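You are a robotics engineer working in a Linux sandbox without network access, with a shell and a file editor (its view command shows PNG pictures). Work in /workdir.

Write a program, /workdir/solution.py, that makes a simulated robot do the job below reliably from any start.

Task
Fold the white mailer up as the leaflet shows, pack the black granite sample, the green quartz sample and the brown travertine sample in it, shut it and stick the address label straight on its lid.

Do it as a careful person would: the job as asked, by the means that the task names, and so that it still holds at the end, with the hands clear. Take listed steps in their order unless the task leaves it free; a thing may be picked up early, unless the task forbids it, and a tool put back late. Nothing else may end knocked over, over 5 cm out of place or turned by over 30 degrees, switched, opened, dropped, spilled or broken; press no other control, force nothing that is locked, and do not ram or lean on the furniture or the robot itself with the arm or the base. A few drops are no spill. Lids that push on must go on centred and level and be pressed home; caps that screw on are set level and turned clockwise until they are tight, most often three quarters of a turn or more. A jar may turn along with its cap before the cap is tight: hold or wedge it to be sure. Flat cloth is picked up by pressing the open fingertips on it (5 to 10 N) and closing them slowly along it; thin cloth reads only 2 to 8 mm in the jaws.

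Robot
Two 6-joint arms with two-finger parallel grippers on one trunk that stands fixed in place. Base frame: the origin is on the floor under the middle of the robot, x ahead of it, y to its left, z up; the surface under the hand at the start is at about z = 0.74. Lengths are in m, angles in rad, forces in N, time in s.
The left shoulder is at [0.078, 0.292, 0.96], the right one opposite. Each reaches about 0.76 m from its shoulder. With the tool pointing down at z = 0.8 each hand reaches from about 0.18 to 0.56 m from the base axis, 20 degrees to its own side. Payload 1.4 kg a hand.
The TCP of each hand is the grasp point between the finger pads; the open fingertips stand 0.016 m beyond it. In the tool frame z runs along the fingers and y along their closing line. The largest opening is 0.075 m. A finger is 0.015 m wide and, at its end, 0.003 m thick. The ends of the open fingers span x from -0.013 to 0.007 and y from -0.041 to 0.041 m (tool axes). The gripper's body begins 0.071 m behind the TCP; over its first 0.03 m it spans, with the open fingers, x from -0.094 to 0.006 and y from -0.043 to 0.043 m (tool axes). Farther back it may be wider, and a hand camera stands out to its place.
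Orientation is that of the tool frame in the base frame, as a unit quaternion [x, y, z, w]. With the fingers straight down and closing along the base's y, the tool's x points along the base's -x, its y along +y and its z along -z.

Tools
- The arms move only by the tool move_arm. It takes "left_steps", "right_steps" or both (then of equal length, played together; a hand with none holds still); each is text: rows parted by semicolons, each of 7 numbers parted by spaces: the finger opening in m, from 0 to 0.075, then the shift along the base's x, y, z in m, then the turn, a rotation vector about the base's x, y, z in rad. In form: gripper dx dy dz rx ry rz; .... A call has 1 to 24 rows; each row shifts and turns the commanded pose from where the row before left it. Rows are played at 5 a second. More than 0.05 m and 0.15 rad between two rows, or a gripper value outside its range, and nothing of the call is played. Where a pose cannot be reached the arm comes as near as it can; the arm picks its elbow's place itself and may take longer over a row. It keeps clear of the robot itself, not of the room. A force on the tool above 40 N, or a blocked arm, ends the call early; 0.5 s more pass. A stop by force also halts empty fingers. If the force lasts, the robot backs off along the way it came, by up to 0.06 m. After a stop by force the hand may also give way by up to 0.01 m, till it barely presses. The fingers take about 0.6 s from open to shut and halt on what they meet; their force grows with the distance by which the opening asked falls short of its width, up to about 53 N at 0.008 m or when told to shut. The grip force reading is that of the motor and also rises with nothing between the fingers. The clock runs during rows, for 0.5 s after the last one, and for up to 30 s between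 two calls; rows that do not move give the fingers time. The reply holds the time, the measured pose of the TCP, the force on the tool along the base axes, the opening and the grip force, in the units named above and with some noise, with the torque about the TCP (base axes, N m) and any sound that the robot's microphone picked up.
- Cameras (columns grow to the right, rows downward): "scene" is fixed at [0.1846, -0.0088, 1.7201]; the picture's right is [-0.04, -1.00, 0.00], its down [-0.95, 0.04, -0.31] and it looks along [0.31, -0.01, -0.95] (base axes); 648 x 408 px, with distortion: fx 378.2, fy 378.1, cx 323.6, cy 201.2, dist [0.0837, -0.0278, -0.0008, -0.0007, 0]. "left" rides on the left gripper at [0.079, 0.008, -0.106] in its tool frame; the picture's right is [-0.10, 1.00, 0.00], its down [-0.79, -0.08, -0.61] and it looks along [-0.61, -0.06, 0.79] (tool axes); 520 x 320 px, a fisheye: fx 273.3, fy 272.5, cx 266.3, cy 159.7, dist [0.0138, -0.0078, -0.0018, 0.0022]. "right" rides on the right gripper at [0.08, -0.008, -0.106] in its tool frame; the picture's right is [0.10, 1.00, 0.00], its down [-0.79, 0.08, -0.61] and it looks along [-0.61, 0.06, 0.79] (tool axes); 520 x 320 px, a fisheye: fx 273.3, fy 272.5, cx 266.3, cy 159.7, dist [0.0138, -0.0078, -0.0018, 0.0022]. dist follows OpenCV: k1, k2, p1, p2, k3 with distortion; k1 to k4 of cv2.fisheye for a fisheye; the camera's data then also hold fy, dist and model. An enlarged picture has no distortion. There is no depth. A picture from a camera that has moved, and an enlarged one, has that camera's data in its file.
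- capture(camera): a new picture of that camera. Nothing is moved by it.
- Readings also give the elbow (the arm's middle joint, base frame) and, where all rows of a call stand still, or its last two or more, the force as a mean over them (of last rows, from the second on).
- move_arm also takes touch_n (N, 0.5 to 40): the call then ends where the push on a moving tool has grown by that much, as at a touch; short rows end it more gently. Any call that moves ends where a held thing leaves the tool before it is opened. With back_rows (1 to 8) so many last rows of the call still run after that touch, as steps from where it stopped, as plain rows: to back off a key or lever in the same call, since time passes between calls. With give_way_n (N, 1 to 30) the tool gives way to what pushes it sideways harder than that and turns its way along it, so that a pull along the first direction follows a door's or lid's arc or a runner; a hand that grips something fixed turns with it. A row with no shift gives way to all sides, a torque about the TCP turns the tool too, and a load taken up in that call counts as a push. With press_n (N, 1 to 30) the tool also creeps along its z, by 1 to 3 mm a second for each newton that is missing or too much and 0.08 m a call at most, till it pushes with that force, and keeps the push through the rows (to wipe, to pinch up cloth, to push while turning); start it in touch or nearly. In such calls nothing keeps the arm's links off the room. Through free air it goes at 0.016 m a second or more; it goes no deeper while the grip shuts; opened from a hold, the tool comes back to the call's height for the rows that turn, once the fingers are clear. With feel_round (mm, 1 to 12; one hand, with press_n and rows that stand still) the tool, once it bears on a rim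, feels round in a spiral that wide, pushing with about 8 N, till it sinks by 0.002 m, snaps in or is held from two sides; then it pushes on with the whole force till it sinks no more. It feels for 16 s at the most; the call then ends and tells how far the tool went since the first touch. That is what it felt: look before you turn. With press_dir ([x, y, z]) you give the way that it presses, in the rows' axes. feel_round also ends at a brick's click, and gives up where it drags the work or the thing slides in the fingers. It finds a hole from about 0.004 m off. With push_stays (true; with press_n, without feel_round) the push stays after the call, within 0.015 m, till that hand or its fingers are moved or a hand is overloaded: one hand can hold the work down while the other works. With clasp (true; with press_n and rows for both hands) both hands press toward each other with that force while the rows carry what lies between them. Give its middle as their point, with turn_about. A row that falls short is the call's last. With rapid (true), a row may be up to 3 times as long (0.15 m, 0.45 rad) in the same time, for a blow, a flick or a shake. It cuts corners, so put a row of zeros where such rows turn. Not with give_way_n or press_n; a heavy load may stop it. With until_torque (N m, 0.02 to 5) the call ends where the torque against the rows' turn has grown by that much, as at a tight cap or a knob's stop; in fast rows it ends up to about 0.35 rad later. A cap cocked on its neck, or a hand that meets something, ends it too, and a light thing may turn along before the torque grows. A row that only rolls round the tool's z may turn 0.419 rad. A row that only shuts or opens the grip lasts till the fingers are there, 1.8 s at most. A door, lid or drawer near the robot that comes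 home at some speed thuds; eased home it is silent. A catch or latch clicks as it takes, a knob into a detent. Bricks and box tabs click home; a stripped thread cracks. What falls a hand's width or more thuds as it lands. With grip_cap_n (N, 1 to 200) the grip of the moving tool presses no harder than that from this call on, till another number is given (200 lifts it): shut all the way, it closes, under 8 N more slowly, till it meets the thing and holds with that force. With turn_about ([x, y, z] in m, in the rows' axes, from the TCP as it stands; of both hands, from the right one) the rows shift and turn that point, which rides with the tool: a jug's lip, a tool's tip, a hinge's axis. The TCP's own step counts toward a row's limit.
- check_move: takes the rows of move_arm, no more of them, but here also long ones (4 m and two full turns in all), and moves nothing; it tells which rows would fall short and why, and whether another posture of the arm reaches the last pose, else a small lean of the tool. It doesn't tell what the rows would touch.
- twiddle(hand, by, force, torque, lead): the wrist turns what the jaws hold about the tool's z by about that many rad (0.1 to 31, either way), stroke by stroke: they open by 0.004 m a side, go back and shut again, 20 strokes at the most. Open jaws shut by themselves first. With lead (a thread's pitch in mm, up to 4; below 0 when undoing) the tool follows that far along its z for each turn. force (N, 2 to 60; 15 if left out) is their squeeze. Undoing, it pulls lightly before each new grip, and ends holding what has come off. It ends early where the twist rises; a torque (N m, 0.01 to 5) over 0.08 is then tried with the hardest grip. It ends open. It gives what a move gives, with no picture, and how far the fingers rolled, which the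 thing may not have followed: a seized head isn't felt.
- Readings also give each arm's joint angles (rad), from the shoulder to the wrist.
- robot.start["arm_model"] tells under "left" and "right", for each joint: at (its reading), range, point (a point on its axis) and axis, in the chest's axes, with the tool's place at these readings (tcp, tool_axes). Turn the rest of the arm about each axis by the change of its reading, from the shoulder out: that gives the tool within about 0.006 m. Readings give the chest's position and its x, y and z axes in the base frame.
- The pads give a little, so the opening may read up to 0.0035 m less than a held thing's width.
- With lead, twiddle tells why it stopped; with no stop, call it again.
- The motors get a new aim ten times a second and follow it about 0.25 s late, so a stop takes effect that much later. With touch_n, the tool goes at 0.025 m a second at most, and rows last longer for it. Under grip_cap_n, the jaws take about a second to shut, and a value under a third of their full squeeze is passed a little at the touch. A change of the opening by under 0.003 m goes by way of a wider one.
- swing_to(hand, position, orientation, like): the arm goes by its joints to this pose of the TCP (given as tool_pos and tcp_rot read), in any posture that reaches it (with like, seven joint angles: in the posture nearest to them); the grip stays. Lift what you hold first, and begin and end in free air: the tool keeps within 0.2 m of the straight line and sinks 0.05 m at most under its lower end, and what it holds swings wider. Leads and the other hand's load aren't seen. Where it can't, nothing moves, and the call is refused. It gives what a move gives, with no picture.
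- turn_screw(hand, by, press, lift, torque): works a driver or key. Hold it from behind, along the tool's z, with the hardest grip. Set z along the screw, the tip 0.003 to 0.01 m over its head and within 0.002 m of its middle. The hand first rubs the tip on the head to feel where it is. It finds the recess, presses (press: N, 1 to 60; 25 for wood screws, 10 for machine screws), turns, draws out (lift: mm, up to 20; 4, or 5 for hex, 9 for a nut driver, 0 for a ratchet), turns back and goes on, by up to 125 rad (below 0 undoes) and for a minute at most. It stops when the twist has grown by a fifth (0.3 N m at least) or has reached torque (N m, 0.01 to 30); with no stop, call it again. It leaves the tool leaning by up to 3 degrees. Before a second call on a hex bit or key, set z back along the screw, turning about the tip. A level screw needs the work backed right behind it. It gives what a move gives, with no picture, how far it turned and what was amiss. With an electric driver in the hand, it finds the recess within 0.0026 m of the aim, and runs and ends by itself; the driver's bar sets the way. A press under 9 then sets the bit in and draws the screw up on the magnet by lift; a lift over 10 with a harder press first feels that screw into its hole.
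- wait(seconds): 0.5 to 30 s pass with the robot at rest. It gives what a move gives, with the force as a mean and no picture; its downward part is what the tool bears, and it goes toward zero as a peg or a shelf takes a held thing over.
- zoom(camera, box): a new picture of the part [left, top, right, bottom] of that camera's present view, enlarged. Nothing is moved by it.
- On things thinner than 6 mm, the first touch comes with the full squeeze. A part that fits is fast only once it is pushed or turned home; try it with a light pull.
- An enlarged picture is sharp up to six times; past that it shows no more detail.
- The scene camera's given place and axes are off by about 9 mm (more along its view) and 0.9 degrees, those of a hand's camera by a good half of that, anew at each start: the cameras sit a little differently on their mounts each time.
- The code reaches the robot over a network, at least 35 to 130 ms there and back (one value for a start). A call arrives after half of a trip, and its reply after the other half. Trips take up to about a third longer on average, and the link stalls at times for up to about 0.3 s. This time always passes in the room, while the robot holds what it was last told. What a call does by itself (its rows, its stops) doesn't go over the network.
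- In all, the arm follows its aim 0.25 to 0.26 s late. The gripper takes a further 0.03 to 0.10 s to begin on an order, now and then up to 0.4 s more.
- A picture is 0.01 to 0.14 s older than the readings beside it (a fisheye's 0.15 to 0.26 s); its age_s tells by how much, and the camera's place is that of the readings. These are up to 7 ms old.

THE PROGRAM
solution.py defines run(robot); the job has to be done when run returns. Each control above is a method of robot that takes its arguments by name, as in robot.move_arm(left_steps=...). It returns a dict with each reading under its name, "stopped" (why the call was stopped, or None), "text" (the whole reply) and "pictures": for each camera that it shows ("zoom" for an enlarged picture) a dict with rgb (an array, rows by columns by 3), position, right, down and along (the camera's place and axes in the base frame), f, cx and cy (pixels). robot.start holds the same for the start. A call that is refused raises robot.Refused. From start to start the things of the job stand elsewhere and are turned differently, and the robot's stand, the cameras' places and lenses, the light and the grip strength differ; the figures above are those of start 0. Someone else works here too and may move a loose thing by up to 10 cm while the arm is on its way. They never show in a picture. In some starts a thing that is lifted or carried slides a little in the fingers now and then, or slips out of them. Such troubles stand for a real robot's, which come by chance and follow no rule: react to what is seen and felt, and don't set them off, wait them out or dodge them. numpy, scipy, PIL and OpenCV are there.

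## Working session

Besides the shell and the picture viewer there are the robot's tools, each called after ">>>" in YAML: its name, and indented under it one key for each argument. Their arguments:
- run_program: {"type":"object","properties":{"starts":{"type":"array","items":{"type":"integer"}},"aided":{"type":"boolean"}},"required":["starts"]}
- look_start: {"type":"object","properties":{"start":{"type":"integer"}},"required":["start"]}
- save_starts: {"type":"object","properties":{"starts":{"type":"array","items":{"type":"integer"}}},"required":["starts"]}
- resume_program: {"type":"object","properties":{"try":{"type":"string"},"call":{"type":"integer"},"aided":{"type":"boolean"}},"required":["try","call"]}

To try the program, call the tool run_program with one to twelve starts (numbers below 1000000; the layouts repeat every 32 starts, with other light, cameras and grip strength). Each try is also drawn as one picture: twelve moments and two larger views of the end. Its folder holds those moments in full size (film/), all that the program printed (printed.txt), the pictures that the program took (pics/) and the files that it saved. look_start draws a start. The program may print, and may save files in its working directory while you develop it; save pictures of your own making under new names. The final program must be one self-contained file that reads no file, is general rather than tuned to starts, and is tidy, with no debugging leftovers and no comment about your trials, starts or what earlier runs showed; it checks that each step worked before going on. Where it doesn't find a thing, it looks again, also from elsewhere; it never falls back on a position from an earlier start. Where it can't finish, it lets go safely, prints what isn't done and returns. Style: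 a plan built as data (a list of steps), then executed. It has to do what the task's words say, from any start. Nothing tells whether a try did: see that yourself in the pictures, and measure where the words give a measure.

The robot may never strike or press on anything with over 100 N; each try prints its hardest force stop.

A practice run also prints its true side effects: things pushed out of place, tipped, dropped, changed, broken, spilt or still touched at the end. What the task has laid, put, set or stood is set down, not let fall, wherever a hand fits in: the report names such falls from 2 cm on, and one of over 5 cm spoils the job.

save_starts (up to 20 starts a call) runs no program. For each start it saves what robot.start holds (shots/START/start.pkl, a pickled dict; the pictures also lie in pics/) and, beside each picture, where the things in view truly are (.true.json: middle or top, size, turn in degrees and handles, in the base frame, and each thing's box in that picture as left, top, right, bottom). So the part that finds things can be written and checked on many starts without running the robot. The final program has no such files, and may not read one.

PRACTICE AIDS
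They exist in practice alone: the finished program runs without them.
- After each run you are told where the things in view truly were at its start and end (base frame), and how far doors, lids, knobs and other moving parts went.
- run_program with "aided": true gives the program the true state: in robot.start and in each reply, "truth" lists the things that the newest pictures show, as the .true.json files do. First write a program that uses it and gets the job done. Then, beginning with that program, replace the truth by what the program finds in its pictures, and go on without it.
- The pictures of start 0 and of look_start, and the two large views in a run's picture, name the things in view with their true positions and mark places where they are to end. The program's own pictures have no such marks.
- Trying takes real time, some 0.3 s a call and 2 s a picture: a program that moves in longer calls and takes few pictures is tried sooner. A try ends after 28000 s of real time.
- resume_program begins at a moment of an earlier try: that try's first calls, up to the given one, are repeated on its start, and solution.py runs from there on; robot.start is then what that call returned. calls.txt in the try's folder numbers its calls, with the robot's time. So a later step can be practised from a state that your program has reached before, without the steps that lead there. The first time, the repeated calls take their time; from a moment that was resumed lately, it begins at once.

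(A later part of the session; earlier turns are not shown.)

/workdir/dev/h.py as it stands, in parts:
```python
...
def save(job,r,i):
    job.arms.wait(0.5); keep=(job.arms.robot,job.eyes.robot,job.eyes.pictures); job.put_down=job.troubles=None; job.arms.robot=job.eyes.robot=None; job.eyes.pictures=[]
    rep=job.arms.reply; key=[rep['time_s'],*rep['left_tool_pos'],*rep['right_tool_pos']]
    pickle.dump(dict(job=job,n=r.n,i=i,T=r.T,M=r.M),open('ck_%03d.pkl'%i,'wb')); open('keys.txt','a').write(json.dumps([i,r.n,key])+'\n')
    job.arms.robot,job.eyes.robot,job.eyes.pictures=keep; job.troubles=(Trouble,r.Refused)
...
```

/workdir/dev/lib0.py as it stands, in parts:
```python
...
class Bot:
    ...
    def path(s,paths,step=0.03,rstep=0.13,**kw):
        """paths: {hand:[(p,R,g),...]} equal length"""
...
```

```bash
cd /workdir && cat src/j_lid.py | sed -n '/^def take_label/,$p'; grep -n "label" src/e_ways.py; sed -n '/^def dab/,$p' src/e_ways.py; sed -n '/== 110/,/== 110/p' runs/099_start17/log.txt | head -5; awk '/== 110/{f=1} f' runs/099_start17/log.txt | grep -v "  T " | cut -c1-160 | head -90
```

```text
def take_label(job):
    """Peels the label off its feeder by the end that stands out."""
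    arms, table = job.arms, job.table

    def ease(pinch):
        hand, *way = pinch
        poses = [table.label @ label_pinch(height, 15, *way) for height in (0, 80)]
        poses = np.array([behind(45, poses[0])] + poses + [job.box.pose @ ON_LID @ label_pinch(height, 22, *way) for height in (55, 10)])
        free = Room(job.things(without=["label"]), floor=TABLE - 5).clearance(balls_at(hand, joints_for(hand, poses)[0], 20))
        return min(arms.spare(hand, poses).min(), free[:, FINGERS:].min(), 10) - abs(way[1]) / 10

    if job.pinch:
        return
    job.rest(L, R)
    job.look()
    require(table.see_label(), "the label is not in sight")
    hand, *way = max(((hand, flip, slant) for hand in SIDE for flip in (1, -1) for slant in range(-45, 46, 15)), key=ease)
    T = table.label @ label_pinch(0, 15, *way)
    job.travel(hand, behind(45, T), 30)
    require(not table.label_gone(), "the label has been moved")
    arms.settle({hand: behind(45, T)})
    arms.follow({hand: [T]}, slack=8)
    arms.jaws(hand, 10)
    arms.jaws(hand, 0, grip_cap_n=200)
    job.pinch = (hand, *way)
    peeling = ((-27, 7), (-26, 15), (-24, 25), (-20, 45), (-20, 80))
    arms.go(hand, *[table.label @ label_pinch(height, 15, *way, along) for along, height in peeling], step=6)


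def lay_label(job):
    """Lays the label straight on the lid, where the other hand holds it while the fingers let go."""
    arms, (hand, flip, slant), other = job.arms, job.pinch, OTHER[job.pinch[0]]
    if job.table.label is None:
        return
    job.rest(other)
    job.approach(hand, sided(hand, ON_LID @ label_pinch(55, 22, flip, slant, -31)), 0, without=["label"], bulk=25, least=0.25)
    askew = job.table.label_turn(arms.pose(hand) @ inverse(label_pinch(0, 0, flip, slant)))
    if askew is None and not job.table.label_gone():
        job.pinch = None
        raise Trouble("the label has stayed on its feeder")
    lid = job.box.pose @ ON_LID
    arms.follow({hand: [lid @ label_pinch(height, 22, flip, slant - (askew or 0), -30) for height in (55, 38, 28, 18, 9)]}, slack=6)
    job.travel(other, up(30, lid @ sided(other, dab(0, 24))), 30)
    bear_down(job, other, lid @ sided(other, dab(0, 24)), 8)
    arms.jaws(hand, 10)
    job.table.label = None
    arms.go(hand, shift(-35 * unit(arms.aim[hand][:3, 2] * (1, 1, 0))) @ arms.aim[hand], step=3)
    arms.go(hand, up(45, behind(12, arms.aim[hand])))
    arms.lift(other, 40)


def smooth_label(job):
    """Dabs the label down all over, and makes sure that it lies straight on a lid that is shut."""
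    hand = OTHER[job.pinch[0]]
    job.rest(OTHER[hand])
    job.approach(hand, shift(SIDE[hand] * ON_LID[0, 3], 0, 124) @ dab(0, 8), 30, least=0.25)
    for u, v in ((0, 8), (0, -8), (0, -22), (17, -20), (17, 20), (-17, 20), (-17, -20)):
        bear_down(job, hand, job.box.pose @ ON_LID @ sided(hand, dab(u, v)), 8)
        job.arms.lift(hand, 14)
    job.arms.lift(hand, 50)
    job.rest(L, R)
    job.look(least=0.25)
    require(job.box.angles["back"] + job.box.angles["lid"] > 174, "the lid has not stayed shut")
    askew = job.table.label_turn(job.box.pose @ ON_LID)
    require(askew is not None and abs(askew) < 6, "the label does not lie straight on the lid")
137:def label_pinch(height, pitch, flip, slant=0, along=-27):
138:    """The jaws above and below the near end of a label whose middle is at the origin."""
def dab(u, v):
    return tool((u, v, 0), 25, 0, 90)


def carried(hand, poses):
    """The carrying hand's poses for poses of an unbent mailer in the room, given for the right hand."""
    mirror = np.diag([1, SIDE[hand], 1, 1.0]) @ np.array(poses) @ np.diag([SIDE[hand], 1, 1, 1.0])
    return mirror @ sided(hand, chain_grip(0))


def hanging(box, hand, grip, give=1):
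    """The mailer as it hangs from a hand on its side chain, whose creases give under its weight."""
    def held(box):
        return box.at(grip @ inverse(sided(hand, facing(box, hand).grip("right inner", 194, 0, 180, 1))))

    weight = WEIGHT / len(box.points())
    for _ in range(4):
        box, angles = held(box), {}
        for crease in (hand + " " + name for name in CHAIN):
            levers = box.points([name for name in PANELS if hangs_on(name, crease)]) - box.point(crease, *PANELS[crease][1])
            moment = weight * np.cross(levers.sum(0), UP) @ box.pose[:3, 1] * -SIDE[hand]
            angles[crease] = give * np.degrees(moment / CREASE_STIFFNESS)
        box = box.bent(angles)
    return held(box)


def twist(share):
    """How the mailer is tipped back in the air while the other hand folds its front wall."""
    return posed(*sliding(share, (0, 0.25, 0.5, 0.75, 1), ((456, 1, 1020, -140, -18, -6), (441, 25, 1028, -131, 1, -2),
                 (422, 43, 1021, -121, 20, -1), (409, 51, 1001, -112, 40, -4), (411, 50, 977, -103, 59, -10))))


def front_grip(box):
    return box.grip("front", 50, -96, 90, -1)


def toppled(ahead, height, yaw, slope, pitch):
    """The base tipped forward about the back wall's crease, while the lid bears on the table."""
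    return lying(ahead, 0, yaw, TABLE + height) @ turn(EY, -slope) @ turn(EX, pitch) @ shift(0, -54, 0)


TOPPLE = [toppled(*row) for row in ((50, 270, -94, 20, -45), (35, 170, -91, 16, -50), (10, 100, -89, 12, -58), (0, 70, -87, 10, -75),
                                    (0, 55, -86, 8, -95), (0, 45, -86, 8, -115), (0, 45, -86, 8, -135), (0, 45, -86, 8, -145))]
RIGHTING = [toppled(*row) for row in ((0, 50, -86, 8, -115), (0, 60, -86, 10, -90), (0, 110, -88, 14, -70), (20, 200, -94, 18, -40))]
[564 914s] == 110 take_label cpu62 wall1835
[565 918s]     L (281 441 922) d (1 1 2 0 -0 -0) F (2 1 1) g0.0
[565 918s]   T  (435 -63 742) (-95 0 0) front=85 back=86? lid=97 flap=82 LO=90? LT=81? LI=99? LBE=90? LFE=90? LW=89? RO=90 RT=90 RI=90 RBE=89 RFE=89 RW=89
[568 918s] look  0.55  (435 -63 -95) front=85 back=86 lid=97 flap=82 LO=90 LT=81 LI=99 LBE=90 LFE=90 LW=89 RO=90 RT=90 RI=90 RBE=89 RFE=89 RW=89 | err (-2 1 -0) front:-2 back:-2? lid:+5 flap:+5 LT:+8? LI:-7? 0.5s
[570 918s] label 1.34 1.00 (546 -368 -81) err(-3 3 -1)
[564 914s] == 110 take_label cpu62 wall1835
[565 918s]     L (281 441 922) d (1 1 2 0 -0 -0) F (2 1 1) g0.0
[568 918s] look  0.55  (435 -63 -95) front=85 back=86 lid=97 flap=82 LO=90 LT=81 LI=99 LBE=90 LFE=90 LW=89 RO=90 RT=90 RI=90 RBE=89 RFE=89 RW=89 | err (-2 1 -0)
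[570 918s] label 1.34 1.00 (546 -368 -81) err(-3 3 -1)
[571 925s]     R (481 -391 812) d (1 -2 -0 0 0 0) F (-0 -0 2) g29.9
[572 925s] label 1.30 1.00 (546 -368 -81) err(-3 3 -1)
[573 926s]     R (479 -388 811) d (-0 1 -0 0 0 0) F (1 -1 -2) g29.9
[574 928s]     R (519 -370 802) d (-0 2 2 0 -0 0) F (0 -1 1) g29.9
[575 928s]     R (519 -372 800) d (0 -0 -0 0 -0 -0) F (-1 1 2) g29.9
[576 930s]     R (520 -372 799) d (0 1 -1 -0 0 0) F (-0 1 -0) g9.9
[577 931s]     R (521 -372 803) d (1 0 4 1 0 -0) F (2 -0 1) g0.3
[578 935s]     R (525 -372 879) d (-1 -1 -1 -0 0 -0) F (1 0 -2) g0.3
[579 936s] ck 111
[579 936s] == 111 lay_label cpu65 wall1876
[580 941s]     R (398 -76 870) d (-2 1 -1 -0 0 0) F (-1 -1 1) g0.3
[582 941s] look r 0.61  (435 -63 -96) front=85 back=86 lid=97 flap=82 LO=90 LT=81 LI=99 LBE=90 LFE=90 LW=89 RO=90 RT=90 RI=90 RBE=89 RFE=89 RW=89 | err (-2 1 -0
[583 942s]     R (402 -77 871) d (1 0 1 0 -0 -0) F (-2 -0 0) g0.3
[584 942s] label turn 1.0 true 0.7 tilt 28 at (2 2 -2)
[585 944s]     R (403 -78 872) d (1 0 1 0 -0 0) F (-1 -1 2) g0.3
[586 944s]     R (401 -77 854) d (-1 0 -0 -0 0 -0) F (0 -1 2) g0.3
[587 946s]     R (403 -78 844) d (1 -1 0 0 0 -0) F (-1 -1 2) g0.3
[588 946s]     R (402 -78 834) d (1 -1 -0 0 -0 -0) F (-0 0 2) g0.3
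[589 947s]     R (401 -78 825) d (-1 -0 0 -0 -0 0) F (-1 -0 2) g0.3
[590 953s]     L (456 -83 846) d (1 0 1 0 -0 0) F (4 -4 -1) g29.9
[591 954s]     L (456 -83 828) d (1 0 1 0 -0 0) F (5 -3 0) g29.9
[592 954s]     L (455 -83 828) d (-0 0 0 -0 0 0) F (2 -2 0) g29.9
[593 956s]     L (453 -83 819) d (0 0 0 0 -0 0) F (4 -1 2) g29.9
[594 958s]     L (453 -84 817) d (-0 -1 -2 -0 0 0) F (0 -0 9) g29.9
[595 959s]     R (401 -78 825) d (0 0 0 0 -0 0) F (0 -0 -1) g10.2
[596 962s]     R (367 -82 825) d (1 1 -0 -0 0 0) F (1 0 -1) g10.2
[597 963s]     R (357 -85 876) d (2 -1 2 0 -0 0) F (1 1 -2) g10.2
[598 964s]     L (454 -83 849) d (1 1 -8 0 -0 0) F (-4 3 -0) g29.9
[599 965s] ck 112
[599 965s] == 112 smooth_label cpu66 wall1968
[600 972s]     R (279 -440 918) d (-1 0 -2 0 -1 0) F (-2 1 -1) g10.2
[601 973s]     L (438 -81 865) d (-1 0 -1 0 0 -0) F (5 -5 -0) g29.9
[603 973s] look l 0.66  (435 -63 -96) front=85 back=86 lid=97 flap=82 LO=90 LT=81 LI=99 LBE=90 LFE=90 LW=89 RO=90 RT=90 RI=90 RBE=89 RFE=89 RW=89 | err (-3 -0 -
[604 974s]     L (436 -82 865) d (-1 -0 -1 0 0 -0) F (-3 3 -1) g29.9
[605 975s]     L (436 -85 828) d (-1 -3 0 0 0 -0) F (3 -3 0) g29.9
[606 976s]     L (437 -82 826) d (-0 0 -1 0 -0 0) F (3 -3 0) g29.9
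[607 977s]     L (439 -82 819) d (0 0 0 0 0 0) F (0 -0 1) g29.9
[608 980s]     L (439 -82 816) d (-0 -0 -3 -0 -0 -0) F (1 -1 9) g29.9
[609 980s]     L (439 -82 824) d (0 -0 -6 -0 -0 0) F (-4 2 0) g29.9
[610 981s]     L (422 -79 819) d (1 1 -8 0 0 0) F (-3 3 0) g29.9
[611 982s]     L (421 -81 827) d (0 -1 -0 -0 -0 0) F (4 -3 -1) g29.9
[612 984s]     L (420 -81 817) d (0 0 0 0 0 0) F (-2 2 1) g29.9
[613 986s]     L (420 -81 815) d (0 0 -3 -0 -0 0) F (0 1 12) g29.9
[614 987s]     L (420 -81 821) d (-1 -0 -8 -0 0 -0) F (3 -4 0) g29.9
[615 988s]     L (407 -78 820) d (-0 0 -8 0 0 -0) F (3 -3 -0) g29.9
[616 988s]     L (408 -79 827) d (1 -1 -1 0 -0 -0) F (0 -0 -0) g29.9
[617 990s]     L (406 -80 816) d (0 0 0 0 0 -0) F (-2 2 0) g29.9
[618 992s]     L (407 -80 814) d (0 0 -2 -0 -0 0) F (2 -1 10) g29.9
[619 993s]     L (407 -79 820) d (0 1 -8 0 0 0) F (3 -3 -0) g29.9
[620 994s]     L (411 -61 819) d (0 1 -8 1 -0 0) F (-2 1 -0) g29.9
[621 994s]     L (411 -63 828) d (-0 -1 0 -1 -0 -0) F (3 -3 0) g29.9
[622 996s]     L (411 -63 817) d (0 0 0 0 -0 0) F (-2 2 1) g29.9
[623 998s]     L (411 -63 814) d (-0 -0 -2 -0 -0 0) F (1 -0 8) g29.9
[624 999s]     L (410 -64 821) d (-1 -1 -7 0 0 -0) F (0 -1 -1) g29.9
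[625 1000s]     L (449 -68 822) d (-1 -1 -5 0 -0 -0) F (-7 4 -1) g29.9
[626 1001s]     L (451 -66 826) d (0 1 -1 0 0 -0) F (1 -0 -1) g29.9
[627 1002s]     L (451 -66 818) d (0 0 0 0 0 0) F (-0 1 2) g29.9
[628 1005s]     L (451 -66 816) d (-0 -0 -2 -0 -0 0) F (2 -1 9) g29.9
[629 1006s]     L (451 -66 824) d (-0 0 -6 0 0 -0) F (-6 5 -0) g29.9
[630 1006s]     L (447 -102 824) d (-1 -2 -4 0 1 0) F (-5 3 -0) g29.9
[631 1007s]     L (447 -99 825) d (-0 1 -2 -0 -0 0) F (2 -4 -0) g29.9
[632 1009s]     L (446 -98 818) d (0 0 0 0 0 0) F (-6 4 -1) g29.9
[633 1011s]     L (447 -98 816) d (1 -1 -2 -0 -0 -0) F (1 -2 9) g29.9
[634 1012s]     L (447 -98 824) d (0 -0 -5 -0 0 -0) F (-6 5 -0) g29.9
[635 1013s]     L (408 -96 820) d (1 0 -7 0 0 -0) F (-1 1 -1) g29.9
[636 1013s]     L (407 -97 827) d (-0 -1 -0 -0 -0 -0) F (0 0 -0) g29.9
[637 1015s]     L (406 -97 817) d (0 0 0 0 0 0) F (-1 1 1) g29.9
[638 1017s]     L (407 -97 814) d (0 0 -3 0 0 -0) F (2 -0 10) g29.9
[639 1018s]     L (405 -95 821) d (-1 2 -7 0 0 0) F (1 -2 -1) g29.9
[640 1019s]     L (404 -95 871) d (-3 2 -7 0 0 -0) F (0 1 -2) g29.9
[641 1024s]     L (284 440 921) d (4 -0 1 0 0 0) F (-0 1 -0) g29.9
[642 1024s] look  0.70  (435 -64 -96) front=85 back=86 lid=97 flap=82 LO=90 LT=81 LI=99 LBE=90 LFE=90 LW=89 RO=90 RT=90 RI=90 RBE=89 RFE=89 RW=89 | err (-2 1 -0
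[643 1024s] label turn None true -83.3 tilt 90 at (379 -114 74)
[643 1024s] TROUBLE the label does not lie straight on the lid smooth_label:217 require:11
[643 1024s]     L (284 440 921) d (4 -0 1 0 0 0) F (-0 1 -0) g29.9
[643 1024s]     R (280 -440 919) d (-0 0 -1 0 -1 0) F (-1 1 1) g10.2
[645 1024s] look  0.78  (435 -64 -96) front=85 back=86 lid=97 flap=82 LO=90 LT=81 LI=99 LBE=90 LFE=90 LW=89 RO=90 RT=90 RI=90 RBE=89 RFE=89 RW=89 | err (-1 1 -0
[645 1024s] == 110 take_label cpu69 wall2107
[645 1024s] == 111 lay_label cpu69 wall2107
[645 1024s] == 112 smooth_label cpu69 wall2107
[646 1030s]     L (439 -83 872) d (-0 -2 6 -0 -0 0) F (-5 5 -2) g29.9
[650 1030s] look l 0.57  (435 -64 -96) front=85 back=86 lid=97 flap=82 LO=90 LT=81 LI=99 LBE=90 LFE=90 LW=89 RO=90 RT=90 RI=90 RBE=89 RFE=89 RW=89 | err (-3 0 -
[651 1032s]     L (438 -82 862) d (-0 0 -4 0 0 -0) F (5 -3 1) g29.9
[652 1033s]     L (439 -83 823) d (1 -1 -5 0 -0 0) F (1 -1 1) g29.9
[653 1034s]     L (438 -81 825) d (-1 1 -3 0 0 0) F (-4 3 -0) g29.9
[654 1035s]     L (436 -82 818) d (0 0 0 0 0 0) F (-2 1 -1) g29.9
```

```bash
cd /workdir && ls runs/099_start17/pics | awk -F_ '$1>=565 && $1<=606' | grep png; ls runs/099_start17/film | head -20; sed -n '/^def bear_down/,/^def /p' src/j_lid.py; sed -n 130,146p src/e_ways.py; for s in 18 19 22 24 25 26 27; do echo "-- $s"; awk '/== 110/{f=1} /== 112/{f=0} f' runs/099_start$s/log.txt | grep -v "  T " | cut -c1-100 | grep -A2 -E "label turn|g10\.|g9\." | grep -v -- "^--" | tail -12; done | head -100
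```

```text
572_right.png
573_zoom.png
576_right.png
577_zoom.png
578_scene.png
579_zoom.png
00_0s.png
01_36s.png
02_104s.png
03_163s.png
04_282s.png
05_442s.png
06_630s.png
07_756s.png
08_910s.png
09_972s.png
10_1083s.png
11_1141s.png

def flap_push(box, lid, flap, behind=3):
    """A fingertip on the back of the creased flap."""
    at = box.bent({"lid": lid, "flap": flap}).point("flap", 2, 278, -behind)
    return tool(at, 14, -np.interp(lid + flap, (105, 157, 175), (22, 44, 50)), 0)


def label_pinch(height, pitch, flip, slant=0, along=-27):
    """The jaws above and below the near end of a label whose middle is at the origin."""
    return shift(0, along, height) @ turn(UP, slant) @ frame((0, 0, 0), EY - UP * np.tan(np.radians(pitch)), flip * UP)


ON_LID = shift(18, 0, 74)


def dab(u, v):
    return tool((u, v, 0), 25, 0, 90)
-- 18
[566 930s]     R (491 -264 800) d (0 0 -0 -0 -0 -0) F (1 0 0) g10.1
[567 932s]     R (492 -264 803) d (1 0 3 0 -0 -0) F (1 -0 1) g0.3
[568 935s]     R (499 -266 879) d (1 0 -1 0 0 -0) F (1 -1 -1) g0.3
[574 941s] label turn 0.5 true 0.8 tilt 27 at (2 0 -2)
[575 942s]     R (410 42 871) d (0 -0 0 -0 0 0) F (-1 -1 0) g0.3
[576 943s]     R (409 40 854) d (-1 -1 1 -0 -0 -0) F (-1 -2 3) g0.3
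[585 956s]     R (410 42 822) d (-1 0 -1 -0 0 -0) F (0 0 0) g10.1
[586 960s]     R (383 21 823) d (-0 1 0 -0 0 0) F (1 1 -1) g10.1
[587 960s]     R (374 13 872) d (-0 -1 -1 0 -0 0) F (1 1 -2) g10.1
[588 962s]     L (463 47 849) d (-1 -0 -7 -0 0 -0) F (0 -1 -2) g30.1
[589 963s] ck 112
-- 19
[544 900s]     R (456 -405 800) d (-0 -0 0 0 -0 -1) F (-1 -0 1) g9.9
[545 901s]     R (457 -405 803) d (1 -0 3 0 -1 -0) F (0 -1 2) g0.3
[546 905s]     R (463 -403 880) d (0 -1 -0 -0 -0 -0) F (1 -1 -1) g0.3
[552 912s] label turn 0.5 true 0.6 tilt 27 at (0 -0 -2)
[553 913s]     R (403 -82 870) d (-0 0 0 0 -0 0) F (1 -1 -0) g0.3
[554 914s]     R (404 -84 853) d (0 -1 -0 0 0 -0) F (-0 -1 1) g0.3
[563 929s]     R (404 -82 823) d (0 0 0 0 -0 0) F (1 -0 0) g10.2
[564 932s]     R (369 -81 823) d (1 2 1 0 -0 0) F (1 0 -0) g10.2
[565 933s]     R (358 -82 871) d (1 1 -1 0 -0 0) F (1 1 -2) g10.2
[566 934s]     L (457 -81 848) d (0 0 -9 0 0 -0) F (0 1 -0) g30.0
[567 935s] ck 112
-- 22
[553 941s]     R (439 -232 800) d (-0 0 0 0 0 -0) F (-0 0 1) g10.0
[554 942s]     R (439 -232 801) d (-0 -0 0 0 -0 0) F (-2 -0 1) g0.3
[555 946s]     R (444 -234 880) d (-1 0 -0 0 0 0) F (0 -0 -2) g0.3
[563 952s] label turn 0.5 true -0.0 tilt 28 at (1 4 0)
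[564 954s]     R (411 46 870) d (1 1 -0 0 0 0) F (1 2 -1) g0.3
[565 955s]     R (410 44 854) d (-0 -1 1 -0 -0 -0) F (0 -0 -0) g0.3
[574 968s]     R (411 44 825) d (-0 -0 -1 -0 0 0) F (-0 0 -0) g10.3
[575 971s]     R (377 42 824) d (1 -0 -2 0 0 0) F (2 2 -1) g10.3
[576 972s]     R (364 41 873) d (-1 -1 -1 0 0 0) F (2 3 -2) g10.3
[577 973s]     L (463 48 850) d (-1 1 -7 0 0 -0) F (-0 1 -2) g30.0
[578 974s] ck 112
-- 24
[546 874s]     R (588 -167 801) d (-0 0 -1 -0 0 0) F (-1 -0 1) g9.9
[547 876s]     R (589 -168 803) d (1 -0 1 1 -1 -0) F (-2 0 1) g0.0
[548 879s]     R (594 -172 877) d (-1 -1 -3 -0 -0 0) F (2 1 -0) g0.0
[556 885s] label turn 0.5 true 0.6 tilt 28 at (3 8 -1)
[557 886s]     R (405 36 870) d (0 1 -0 0 -0 0) F (-0 -1 1) g0.0
[558 887s]     R (403 36 854) d (-1 0 1 0 0 -0) F (1 0 -1) g0.0
[567 901s]     R (405 37 825) d (0 1 -1 0 0 0) F (1 1 0) g10.2
[568 904s]     R (372 20 823) d (-1 -0 -3 -0 -0 0) F (2 1 -1) g9.9
[569 904s]     R (362 17 873) d (-1 1 -3 -0 -0 0) F (1 2 -2) g9.9
[570 906s]     L (456 47 849) d (0 1 -8 -0 0 0) F (1 -0 -1) g30.1
[571 907s] ck 112
-- 25
[586 954s]     R (508 -242 799) d (0 -0 0 0 -0 0) F (0 0 0) g9.9
[587 955s]     R (509 -242 803) d (1 0 5 1 -0 -0) F (-2 -1 2) g0.1
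[588 959s]     R (516 -241 880) d (0 -1 -0 0 0 0) F (1 0 -2) g0.1
[594 967s] label turn 1.5 true 0.5 tilt 27 at (1 4 -1)
[595 968s]     R (401 41 871) d (-1 0 1 -0 -0 0) F (-0 -1 2) g0.1
[596 969s]     R (403 39 853) d (1 -1 0 0 0 0) F (-1 -1 1) g0.1
[605 983s]     R (401 41 824) d (0 -0 0 0 0 -0) F (0 -0 0) g10.2
[606 986s]     R (368 31 823) d (1 1 -1 -1 0 0) F (1 2 -2) g10.2
[607 987s]     R (357 30 873) d (-0 2 -1 -0 -0 0) F (1 1 -4) g10.2
[608 988s]     L (456 44 848) d (0 1 -8 0 0 0) F (-2 1 -1) g30.0
[609 989s] ck 112
-- 26
[541 889s]     R (559 -207 800) d (-0 -0 -1 0 -0 0) F (-2 -0 2) g9.9
[542 890s]     R (559 -206 801) d (-0 0 1 1 0 -0) F (-0 -1 1) g0.2
[543 894s]     R (566 -206 881) d (0 0 1 0 0 -0) F (1 0 -2) g0.2
[549 901s] label turn 0.0 true -0.2 tilt 28 at (7 9 1)
[550 902s]     R (404 47 869) d (-1 0 -1 -0 0 -0) F (-1 -0 0) g0.2
[551 903s]     R (405 46 854) d (-0 -1 0 0 -0 -0) F (-0 0 2) g0.2
[560 917s]     R (407 47 826) d (1 0 0 -0 -0 0) F (-0 0 -0) g10.3
[561 920s]     R (372 34 824) d (-1 -1 -2 -0 0 0) F (2 0 -2) g10.3
[562 921s]     R (362 32 875) d (-1 -0 -0 -0 -0 0) F (2 0 -2) g10.3
[563 922s]     L (460 49 848) d (1 -0 -9 0 0 -0) F (-1 1 -1) g29.9
[564 923s] ck 112
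-- 27
[579 1011s]     R (588 -264 800) d (0 0 -1 0 0 -0) F (-1 0 0) g9.9
[580 1012s]     R (588 -265 802) d (0 -0 2 1 -0 0) F (-3 -1 2) g0.2
[581 1016s]     R (596 -266 879) d (1 -1 -1 0 0 -0) F (2 -0 -1) g0.2
[587 1025s] label turn 0.0 true 0.7 tilt 28 at (2 3 -1)
[588 1026s]     R (407 47 870) d (-0 -0 -0 0 0 -0) F (-1 -1 -0) g0.2
[589 1027s]     R (408 46 854) d (1 -1 1 0 0 -0) F (0 0 1) g0.2
[598 1041s]     R (408 47 825) d (0 0 0 -0 -0 -0) F (0 -0 -1) g10.1
[599 1044s]     R (376 35 821) d (1 -1 -3 -0 0 0) F (0 1 -1) g10.1
[600 1045s]     R (366 31 875) d (1 -1 1 -0 -0 0) F (1 2 -2) g10.1
[601 1046s]     L (462 51 851) d (0 0 -6 0 0 -0) F (-2 2 -1) g29.9
[602 1047s] ck 112
```

```bash
cd /workdir && grep -n "bear_down" -A14 src/i_fold.py | head -40; ls runs/099_start17/pics | grep png | tail -14; python3 -c "
from PIL import Image
import glob
fs=['runs/099_start17/pics/573_zoom.png','runs/099_start17/pics/572_right.png','runs/099_start17/pics/577_zoom.png','runs/099_start17/pics/576_right.png']
ims=[Image.open(f).convert('RGB') for f in fs]
W=Image.new('RGB',(1300,820))
for i,im in enumerate(ims):
    im.thumbnail((648,408)); W.paste(im,((i%2)*650,(i//2)*410))
W.save('/tmp/v.png')"; grep -n "^59[0-9]\|^60[0-2]" runs/099_start17/calls.txt | cut -c1-260
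```

```text
10:def bear_down(job, hand, T, force):
11-    """Sets a fingertip down at a pose from above, and presses."""
12-    job.arms.go(hand, up(12, T))
13-    job.arms.settle({hand: up(12, T)})
14-    require(job.arms.touch(hand, 30), "the %s hand does not find the mailer" % hand)
15-    job.arms.press(hand, force)
16-
17-
18-def slide_once(job, goal):
19-    """Draws the flat blank toward a pose under a fingertip of each hand."""
20-    arms, room = job.arms, Room(raised(job.things()), floor=0)
21-    tips = moved(np.array([blend(job.box.pose, goal, share) for share in np.linspace(0, 1, 5)]), PUSHED)
22-    poses, ease = {}, {}
23-    for hand in SIDE:
24-        poses[hand] = np.tile(lying(0, 0, -90) @ sided(hand, tool((0, 0, 0), 20, -18, 20)), tips.shape[:2] + (1, 1))
--
39:            bear_down(job, hand, paths[hand][0], DRAG - 5)
40-        for _ in range(4):
41-            steps = [blend(job.box.pose, goal, share) @ inverse(job.box.pose) for share in (0.25, 0.5, 0.75, 1)]
42-            tips = {hand: arms.pose(hand)[:3, 3] for hand in SIDE}
43-            outward = max(unit(apply(steps[-1], tip) - tip)[:2] @ unit((tip - SHOULDER[hand])[:2]) for hand, tip in tips.items()) > 0.3
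44-            paths = {hand: [shift(apply(step, tip) - tip) @ arms.aim[hand] for step in steps] for hand, tip in tips.items()}
45-            if min(room.clearance(balls_at(hand, joints_for(hand, paths[hand][-1])[0], 0)).min() for hand in SIDE) < -3:
46-                break
47-            try:
48-                arms.move(paths, step=5 if outward else 10, press_n=DRAG - 5 * outward, press_dir=[0, 0, -1], push_stays=True)
49-            except Trouble:
50-                break
51-            finally:
52-                job.eyes.expect_pose(blend(job.box.pose, goal, 0.7), 8 + apart(job.box.pose, goal) / 4, 5)
53-            job.look(creep=0)
--
85:    bear_down(job, hand, job.on(hand, best), 18)
86-    job.holder = (hand, "base")
87-
88-
89-def get_under(job, hand, then):
90-    """Works a finger under the end of a flat side chain, and goes on through some more poses."""
91-    arms = job.arms
92-    for lower in (0, 2, -2, 4):
701_zoom.png
740_zoom.png
741_scene.png
742_zoom.png
743_zoom.png
744_scene.png
745_zoom.png
746_scene.png
747_zoom.png
749_left.png
750_zoom.png
790_zoom.png
791_zoom.png
792_scene.png
590:590 952.7 s move_arm
591:591 953.5 s move_arm
592:592 954.4 s move_arm
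593:593 955.8 s move_arm
594:594 958.0 s move_arm
595:595 959.4 s move_arm
596:596 962.4 s move_arm
597:597 963.4 s move_arm
598:598 964.3 s move_arm
599:599 965.4 s wait
600:600 972.0 s move_arm
601:601 972.8 s move_arm
602:602 972.8 s capture
```

```bash
cd /workdir && ls runs/099_start17/pics | grep png | awk -F_ '$1>=590 && $1<=670' | tr '\n' ' '; python3 -c "
from PIL import Image
import glob,os
fs=[f for f in sorted(glob.glob('runs/099_start17/pics/*.png')) if 620<=int(os.path.basename(f)[:3])<=660][:6]
print(fs)
ims=[Image.open(f).convert('RGB') for f in fs]
W=Image.new('RGB',(1950,820))
for i,im in enumerate(ims):
    im.thumbnail((648,408)); W.paste(im,((i%3)*650,(i//3)*410))
W.save('/tmp/v.png')"
```

```text
609_left.png 610_zoom.png 611_scene.png 612_zoom.png 615_zoom.png 616_scene.png 617_zoom.png 618_scene.png 619_zoom.png 621_zoom.png 630_right.png 631_zoom.png 633_zoom.png 652_left.png 653_zoom.png ['runs/099_start17/pics/621_zoom.png', 'runs/099_start17/pics/630_right.png', 'runs/099_start17/pics/631_zoom.png', 'runs/099_start17/pics/633_zoom.png', 'runs/099_start17/pics/652_left.png', 'runs/099_start17/pics/653_zoom.png']
```

View /tmp/v.png

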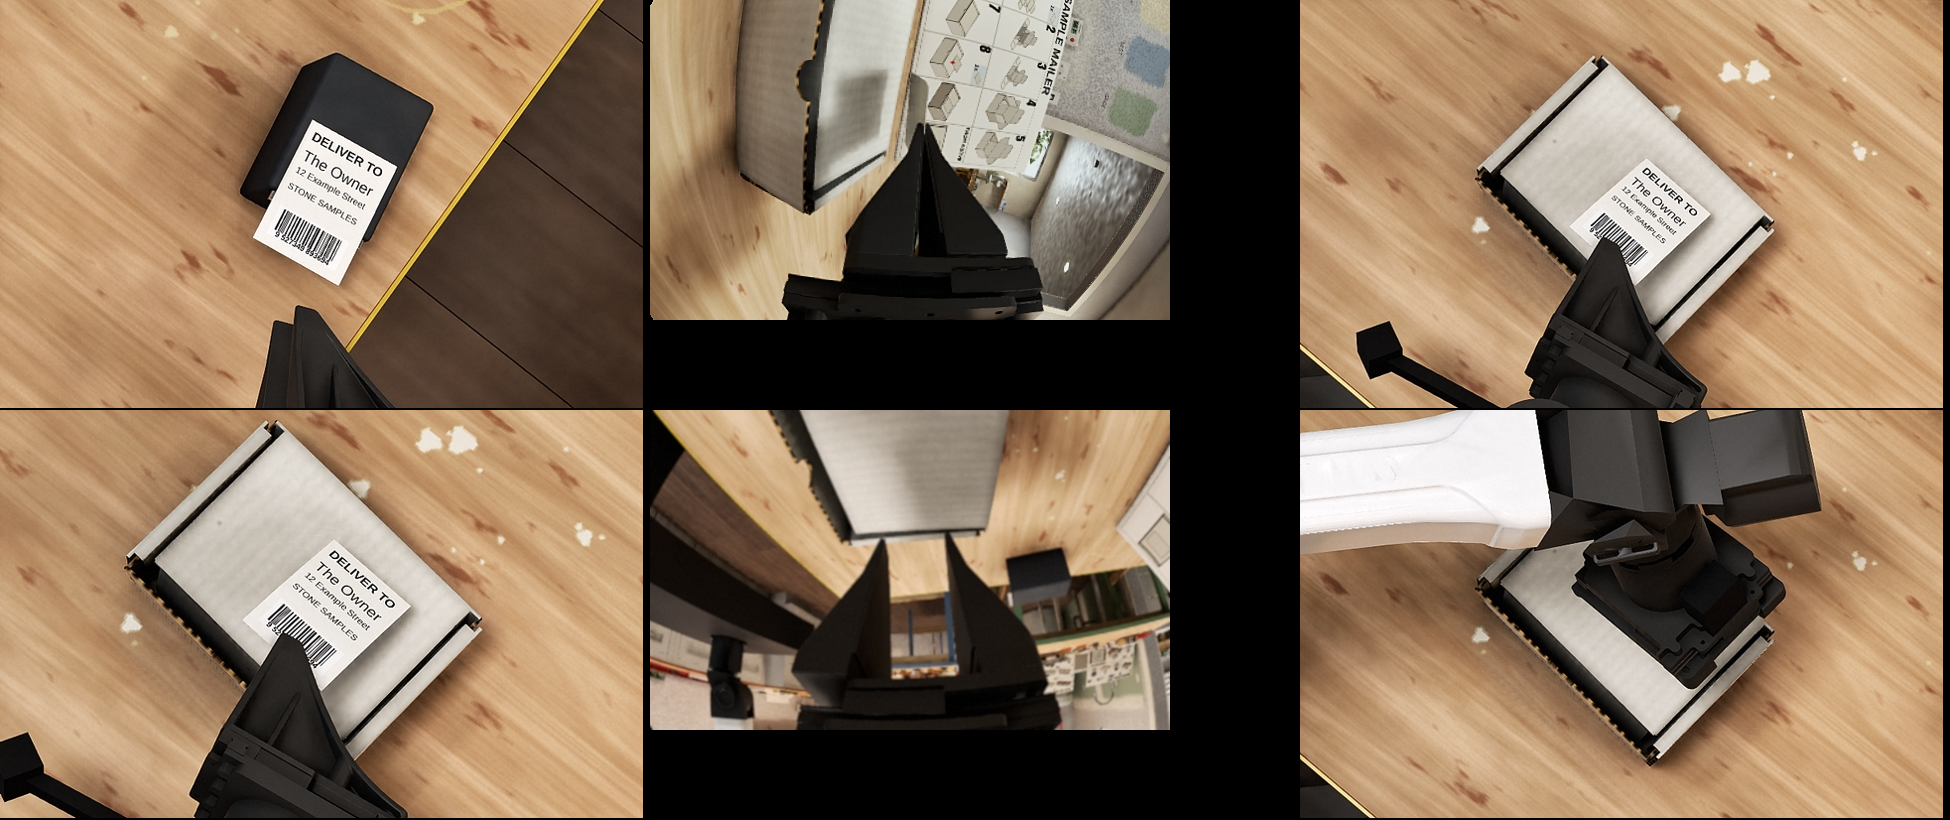

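```bash
cd /workdir && grep -E "table|stone |==|TROUBLE|SHORT" runs/099_start21/log.txt | cut -c1-250 | sed -n '4,60p'; cat dev/pl.py; cat /tmp/q.py; sed -n '/^def take_up/,/^def fold_ear/p' src/i_fold.py
```

```text
[53 77s] == 30 survey cpu12 wall182
[57 77s] == 31 choose_places cpu16 wall195
[57 77s] table (208 -303) (925 432) leaflet 686 carrier left stuck [] slide 2 start(350 0 -90) twist(20 -40 0) topple(310 0 8) sides(375 135 -85) bl>l30(611 368) br>l30(635 236)
[57 77s] == 32 clear_stones cpu23 wall203
[59 92s] stone black left True (406 373) err(-15 13 3)
[73 113s] stone brown left True (516 373) err(-15 13 3)
[85 130s] == 33 slide_blank cpu24 wall286
[149 194s] == 34 fold_ends cpu28 wall438
[172 234s]     SHORT left hand out of reach, approached as far as the arm can: row 15 (row 15: joint 4 at its end (1 is at the shoulder); short by 0.021 m and 0.0 rad)
[172 234s] TROUBLE a pose is out of reach fold_ends:188 take_up:114 lift:260 go:254 move:63 move:229
[182 248s] == 30 survey cpu29 wall536
[186 248s] == 31 choose_places cpu33 wall545
[186 248s] table (205 -306) (922 432) leaflet 672 carrier left stuck [] slide 0 start(353 -0 -90) twist(20 0 0) topple(310 -15 4) sides(375 135 -85)
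[186 248s] == 32 clear_stones cpu39 wall551
[186 248s] == 33 slide_blank cpu39 wall551
[186 248s] == 34 fold_ends cpu39 wall551
[209 302s]     SHORT left hand out of reach, approached as far as the arm can: row 15 (row 15: joint 4 at its end (1 is at the shoulder); short by 0.009 m and 0.0 rad)
[239 396s] == 40 fold_ear left front cpu44 wall876
[260 432s] == 41 fold_ear left back cpu47 wall955
[273 456s] == 42 fold_ear right front cpu49 wall1000
[296 493s] == 43 fold_ear right back cpu52 wall1058
[309 517s] == 50 raise_side right cpu54 wall1104
[326 550s] == 51 lock_side right cpu56 wall1161
[373 614s] == 60 spread_ears left cpu58 wall1295
[383 636s] == 61 raise_side left cpu59 wall1348
[400 672s] == 62 lock_side left cpu61 wall1451
[425 704s] == 70 pack_stone black granite sample cpu61 wall1543
[428 707s] stone black scene False (865 -43) err(243 -396 -1)
[432 715s] TROUBLE the black granite sample cannot be gripped pack_stone:198 pick_stone:49 require:11
[434 715s] == 70 pack_stone black granite sample cpu66 wall1570
[435 715s] stone black scene True (874 -97) err(252 -450 2)
[435 715s] TROUBLE the black granite sample cannot be gripped pack_stone:198 pick_stone:49 require:11
[437 715s] == 70 pack_stone black granite sample cpu68 wall1576
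[438 715s] stone black scene True (865 -46) err(243 -399 -1)
[438 715s] TROUBLE the black granite sample cannot be gripped pack_stone:198 pick_stone:49 require:11
from lays import *
import n as N
_bp=N.best_places; S=[]
def bp(job):
    o=_bp(job); S.append(o); return o
N.best_places=bp
for k in map(int,sys.argv[1:]):
    job=layout(k); t=job.table; t0=time.time(); S.clear()
    choose_places(job); o=[o for o in S if o[3] is job.places][0]; fin={**t.stones,**{m[0]:m[3] for m in job.moves}}
    print(k,'ease %.0f'%o[0],job.carrier[0],len(S),len(job.slide),*['%s%s'%(n[:2],f1([*p[:2,3],yaw_of(p)])) for n,p in job.places.items() if n!='twist'],*['%s>%s%d%s'%(m[0][:2],m[1][0][0],m[1][1],f1(m[2][:2,3])) for m in job.moves],'free',f1([over_stones(*o[4],p[None,:2,3])[0] for p in fin.values()]),'%.0fs'%(time.time()-t0),flush=True)
from n import *
box=FLAT.bent(STANDING)
for hand,pl in ((L,(375,135,-85)),(L,(375,60,-90)),(L,(405,-45,-90)),(R,(360,195,-90)),(R,(375,-45,-90)),(R,(390,-150,-90))):
    T=placed(Mailer(lying(*pl)),hand,chain_grip()); print(hand,pl)
    for h in (0,90,170,250,300,370):
        P=up(h,T); W=within_reach(hand,P); B=hanging(box,hand,W); e=B.point(OTHER[hand]+' inner',-SIDE[hand]*237,0)
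        print('  ',h,'spare %.0f'%joints_for(hand,P)[1],f1(np.degrees(joints_for(hand,P)[0])),'turn',f1(rotvec(W@inverse(P))),'end',f1(e-W[:3,3]),'z %.0f'%(B.points()[:,2].min()-TABLE))
def take_up(job):
    """Grips the blank by a side chain and lifts it."""
    arms, hand = job.arms, job.carrier
    hold_base(job, OTHER[hand], SCOOP_UP + SCOOP_UNDER)
    get_under(job, hand, SCOOP_GRIP)
    arms.go(hand, job.on(hand, chain_grip()), gap=25, step=10)
    arms.grip(hand, 1, 5, "the side of the blank")
    job.rest(OTHER[hand])
    arms.carrying, job.put_down = hand, lambda: (job.rest(OTHER[hand]), set_down(job))
    arms.lift(hand, 290, step=20)


def carry(job, T):
    """Takes the hanging blank through the air by the arm's joints, high enough for its far end."""
    hand = job.carrier
    way = arm_at(hand, np.linspace(*joints_for(hand, np.array([job.arms.aim[hand], T]))[0], 7)[1:])[0]
    lowest = [hanging(job.box, hand, pose).points()[:, 2].min() for pose in way]
    job.arms.go(hand, *[within_reach(hand, up(max(0, TABLE + 40 - low), pose)) for pose, low in zip(way, lowest)], step=16)


def fold_front(job):
    """Folds the front wall in the air: one hand turns the wall and the other the blank."""
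    arms, hand, other = job.arms, job.carrier, OTHER[job.carrier]

    def stage(share):
        grip = job.places["twist"] @ carried(hand, twist(share))
        box = hanging(job.box.bent({"front": max(135 * share, job.box.angles["front"])}), hand, grip)
        return box, {hand: grip, other: placed(box, other, front_grip(facing(box, other)))}

    def through(shares):
        arms.move({one: [stage(share)[1][one] for share in shares] for one in SIDE}, step=20)

    box, poses = stage(job.box.angles["front"] / 135)
    carry(job, poses[hand])
    arms.settle({hand: poses[hand]})
    arms.travel(other, behind(70, poses[other]), np.vstack([box.points(), job.table.points()]), WIDE)
    box = job.eyes.look_aloft([hanging(job.box, hand, arms.pose(hand), give) for give in (1, 1.3, 1.6, 2)], other)
    T = placed(box, other, front_grip(facing(box, other)))
    arms.settle({other: behind(70, T)})
    arms.go(other, T)
    arms.grip(other, 1, 5, "the front wall")
    arms.go(other, poses[other], step=15)
    through(np.linspace(max(0, job.box.angles["front"] / 135), 1, 11)[1:])
    arms.wait(10)
    through((0.9, 0.8, 0.7, 0.63))
    arms.carrying = None
    arms.jaws(other, 40)
    arms.back_off(other, 70)
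    arms.carrying = hand
    job.eyes.expect({"front": STANDING["front"]}, or_as_before=True)
    arms.travel(other, REST[other], np.vstack([hanging(job.box, hand, arms.pose(hand)).points(), job.table.points()]))


def fold_back(job):
    """Folds the back wall against the table by tipping the base over it."""
    arms, hand = job.arms, job.carrier
    there, back = (job.places["topple"] @ carried(hand, poses) for poses in (TOPPLE, RIGHTING))
    carry(job, there[0])
    arms.settle({hand: there[0]})
    arms.go(hand, *there[1:], step=20)
    arms.wait(15)
    arms.go(hand, *back, step=20)
    job.eyes.expect({"back": STANDING["back"]}, or_as_before=True)


def set_down(job):
    """Lays the blank where its sides are to be folded, or back where it lay if it is still flat."""
    arms, hand = job.arms, job.carrier
    place = job.places["sides" if job.box.angles["back"] > 45 else "start"]
    T = placed(Mailer(place), hand, chain_grip())
    carry(job, within_reach(hand, up(250, T)))
    arms.go(hand, *[within_reach(hand, up(height, T)) for height in (250, 170, 90, 10)], step=18)
    arms.settle({hand: T})
    arms.carrying = None
    arms.go(hand, *[shift(place[:3, 0] * SIDE[hand] * out) @ T for out in (4, 8, 55)], gap=44, step=8)
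    arms.go(hand, within_reach(hand, up(90, arms.aim[hand])))
    job.eyes.expect({hand + " " + name: 0 for name in CHAIN}, 3)
    job.eyes.expect_pose(place, 12, 5)
    job.look(hand)


def fold_ends(job):
    """Folds the front and the back wall up."""
    take_up(job)
    if job.box.angles["front"] < 60:
        fold_front(job)
    if job.box.angles["back"] < 45:
        fold_back(job)
    set_down(job)
    require(job.box.angles["front"] > 60 and job.box.angles["back"] > 45, "a wall has not stayed up")


def fold_ear(job, hand, end):
```

```bash
cd /workdir && python3 -c "
from PIL import Image
import glob,os
fs=['runs/099_start21/pics/000_scene.png',sorted(glob.glob('runs/099_start21/pics/*scene.png'))[-1],'runs/099_start20/pics/000_scene.png',sorted(glob.glob('runs/099_start20/pics/*scene.png'))[-1]]
ims=[Image.open(f).convert('RGB') for f in fs]
W=Image.new('RGB',(1300,820))
for i,im in enumerate(ims):
    im.thumbnail((648,408)); W.paste(im,((i%2)*650,(i//2)*410))
W.save('/tmp/v.png')"
```

```text
(no output)
```

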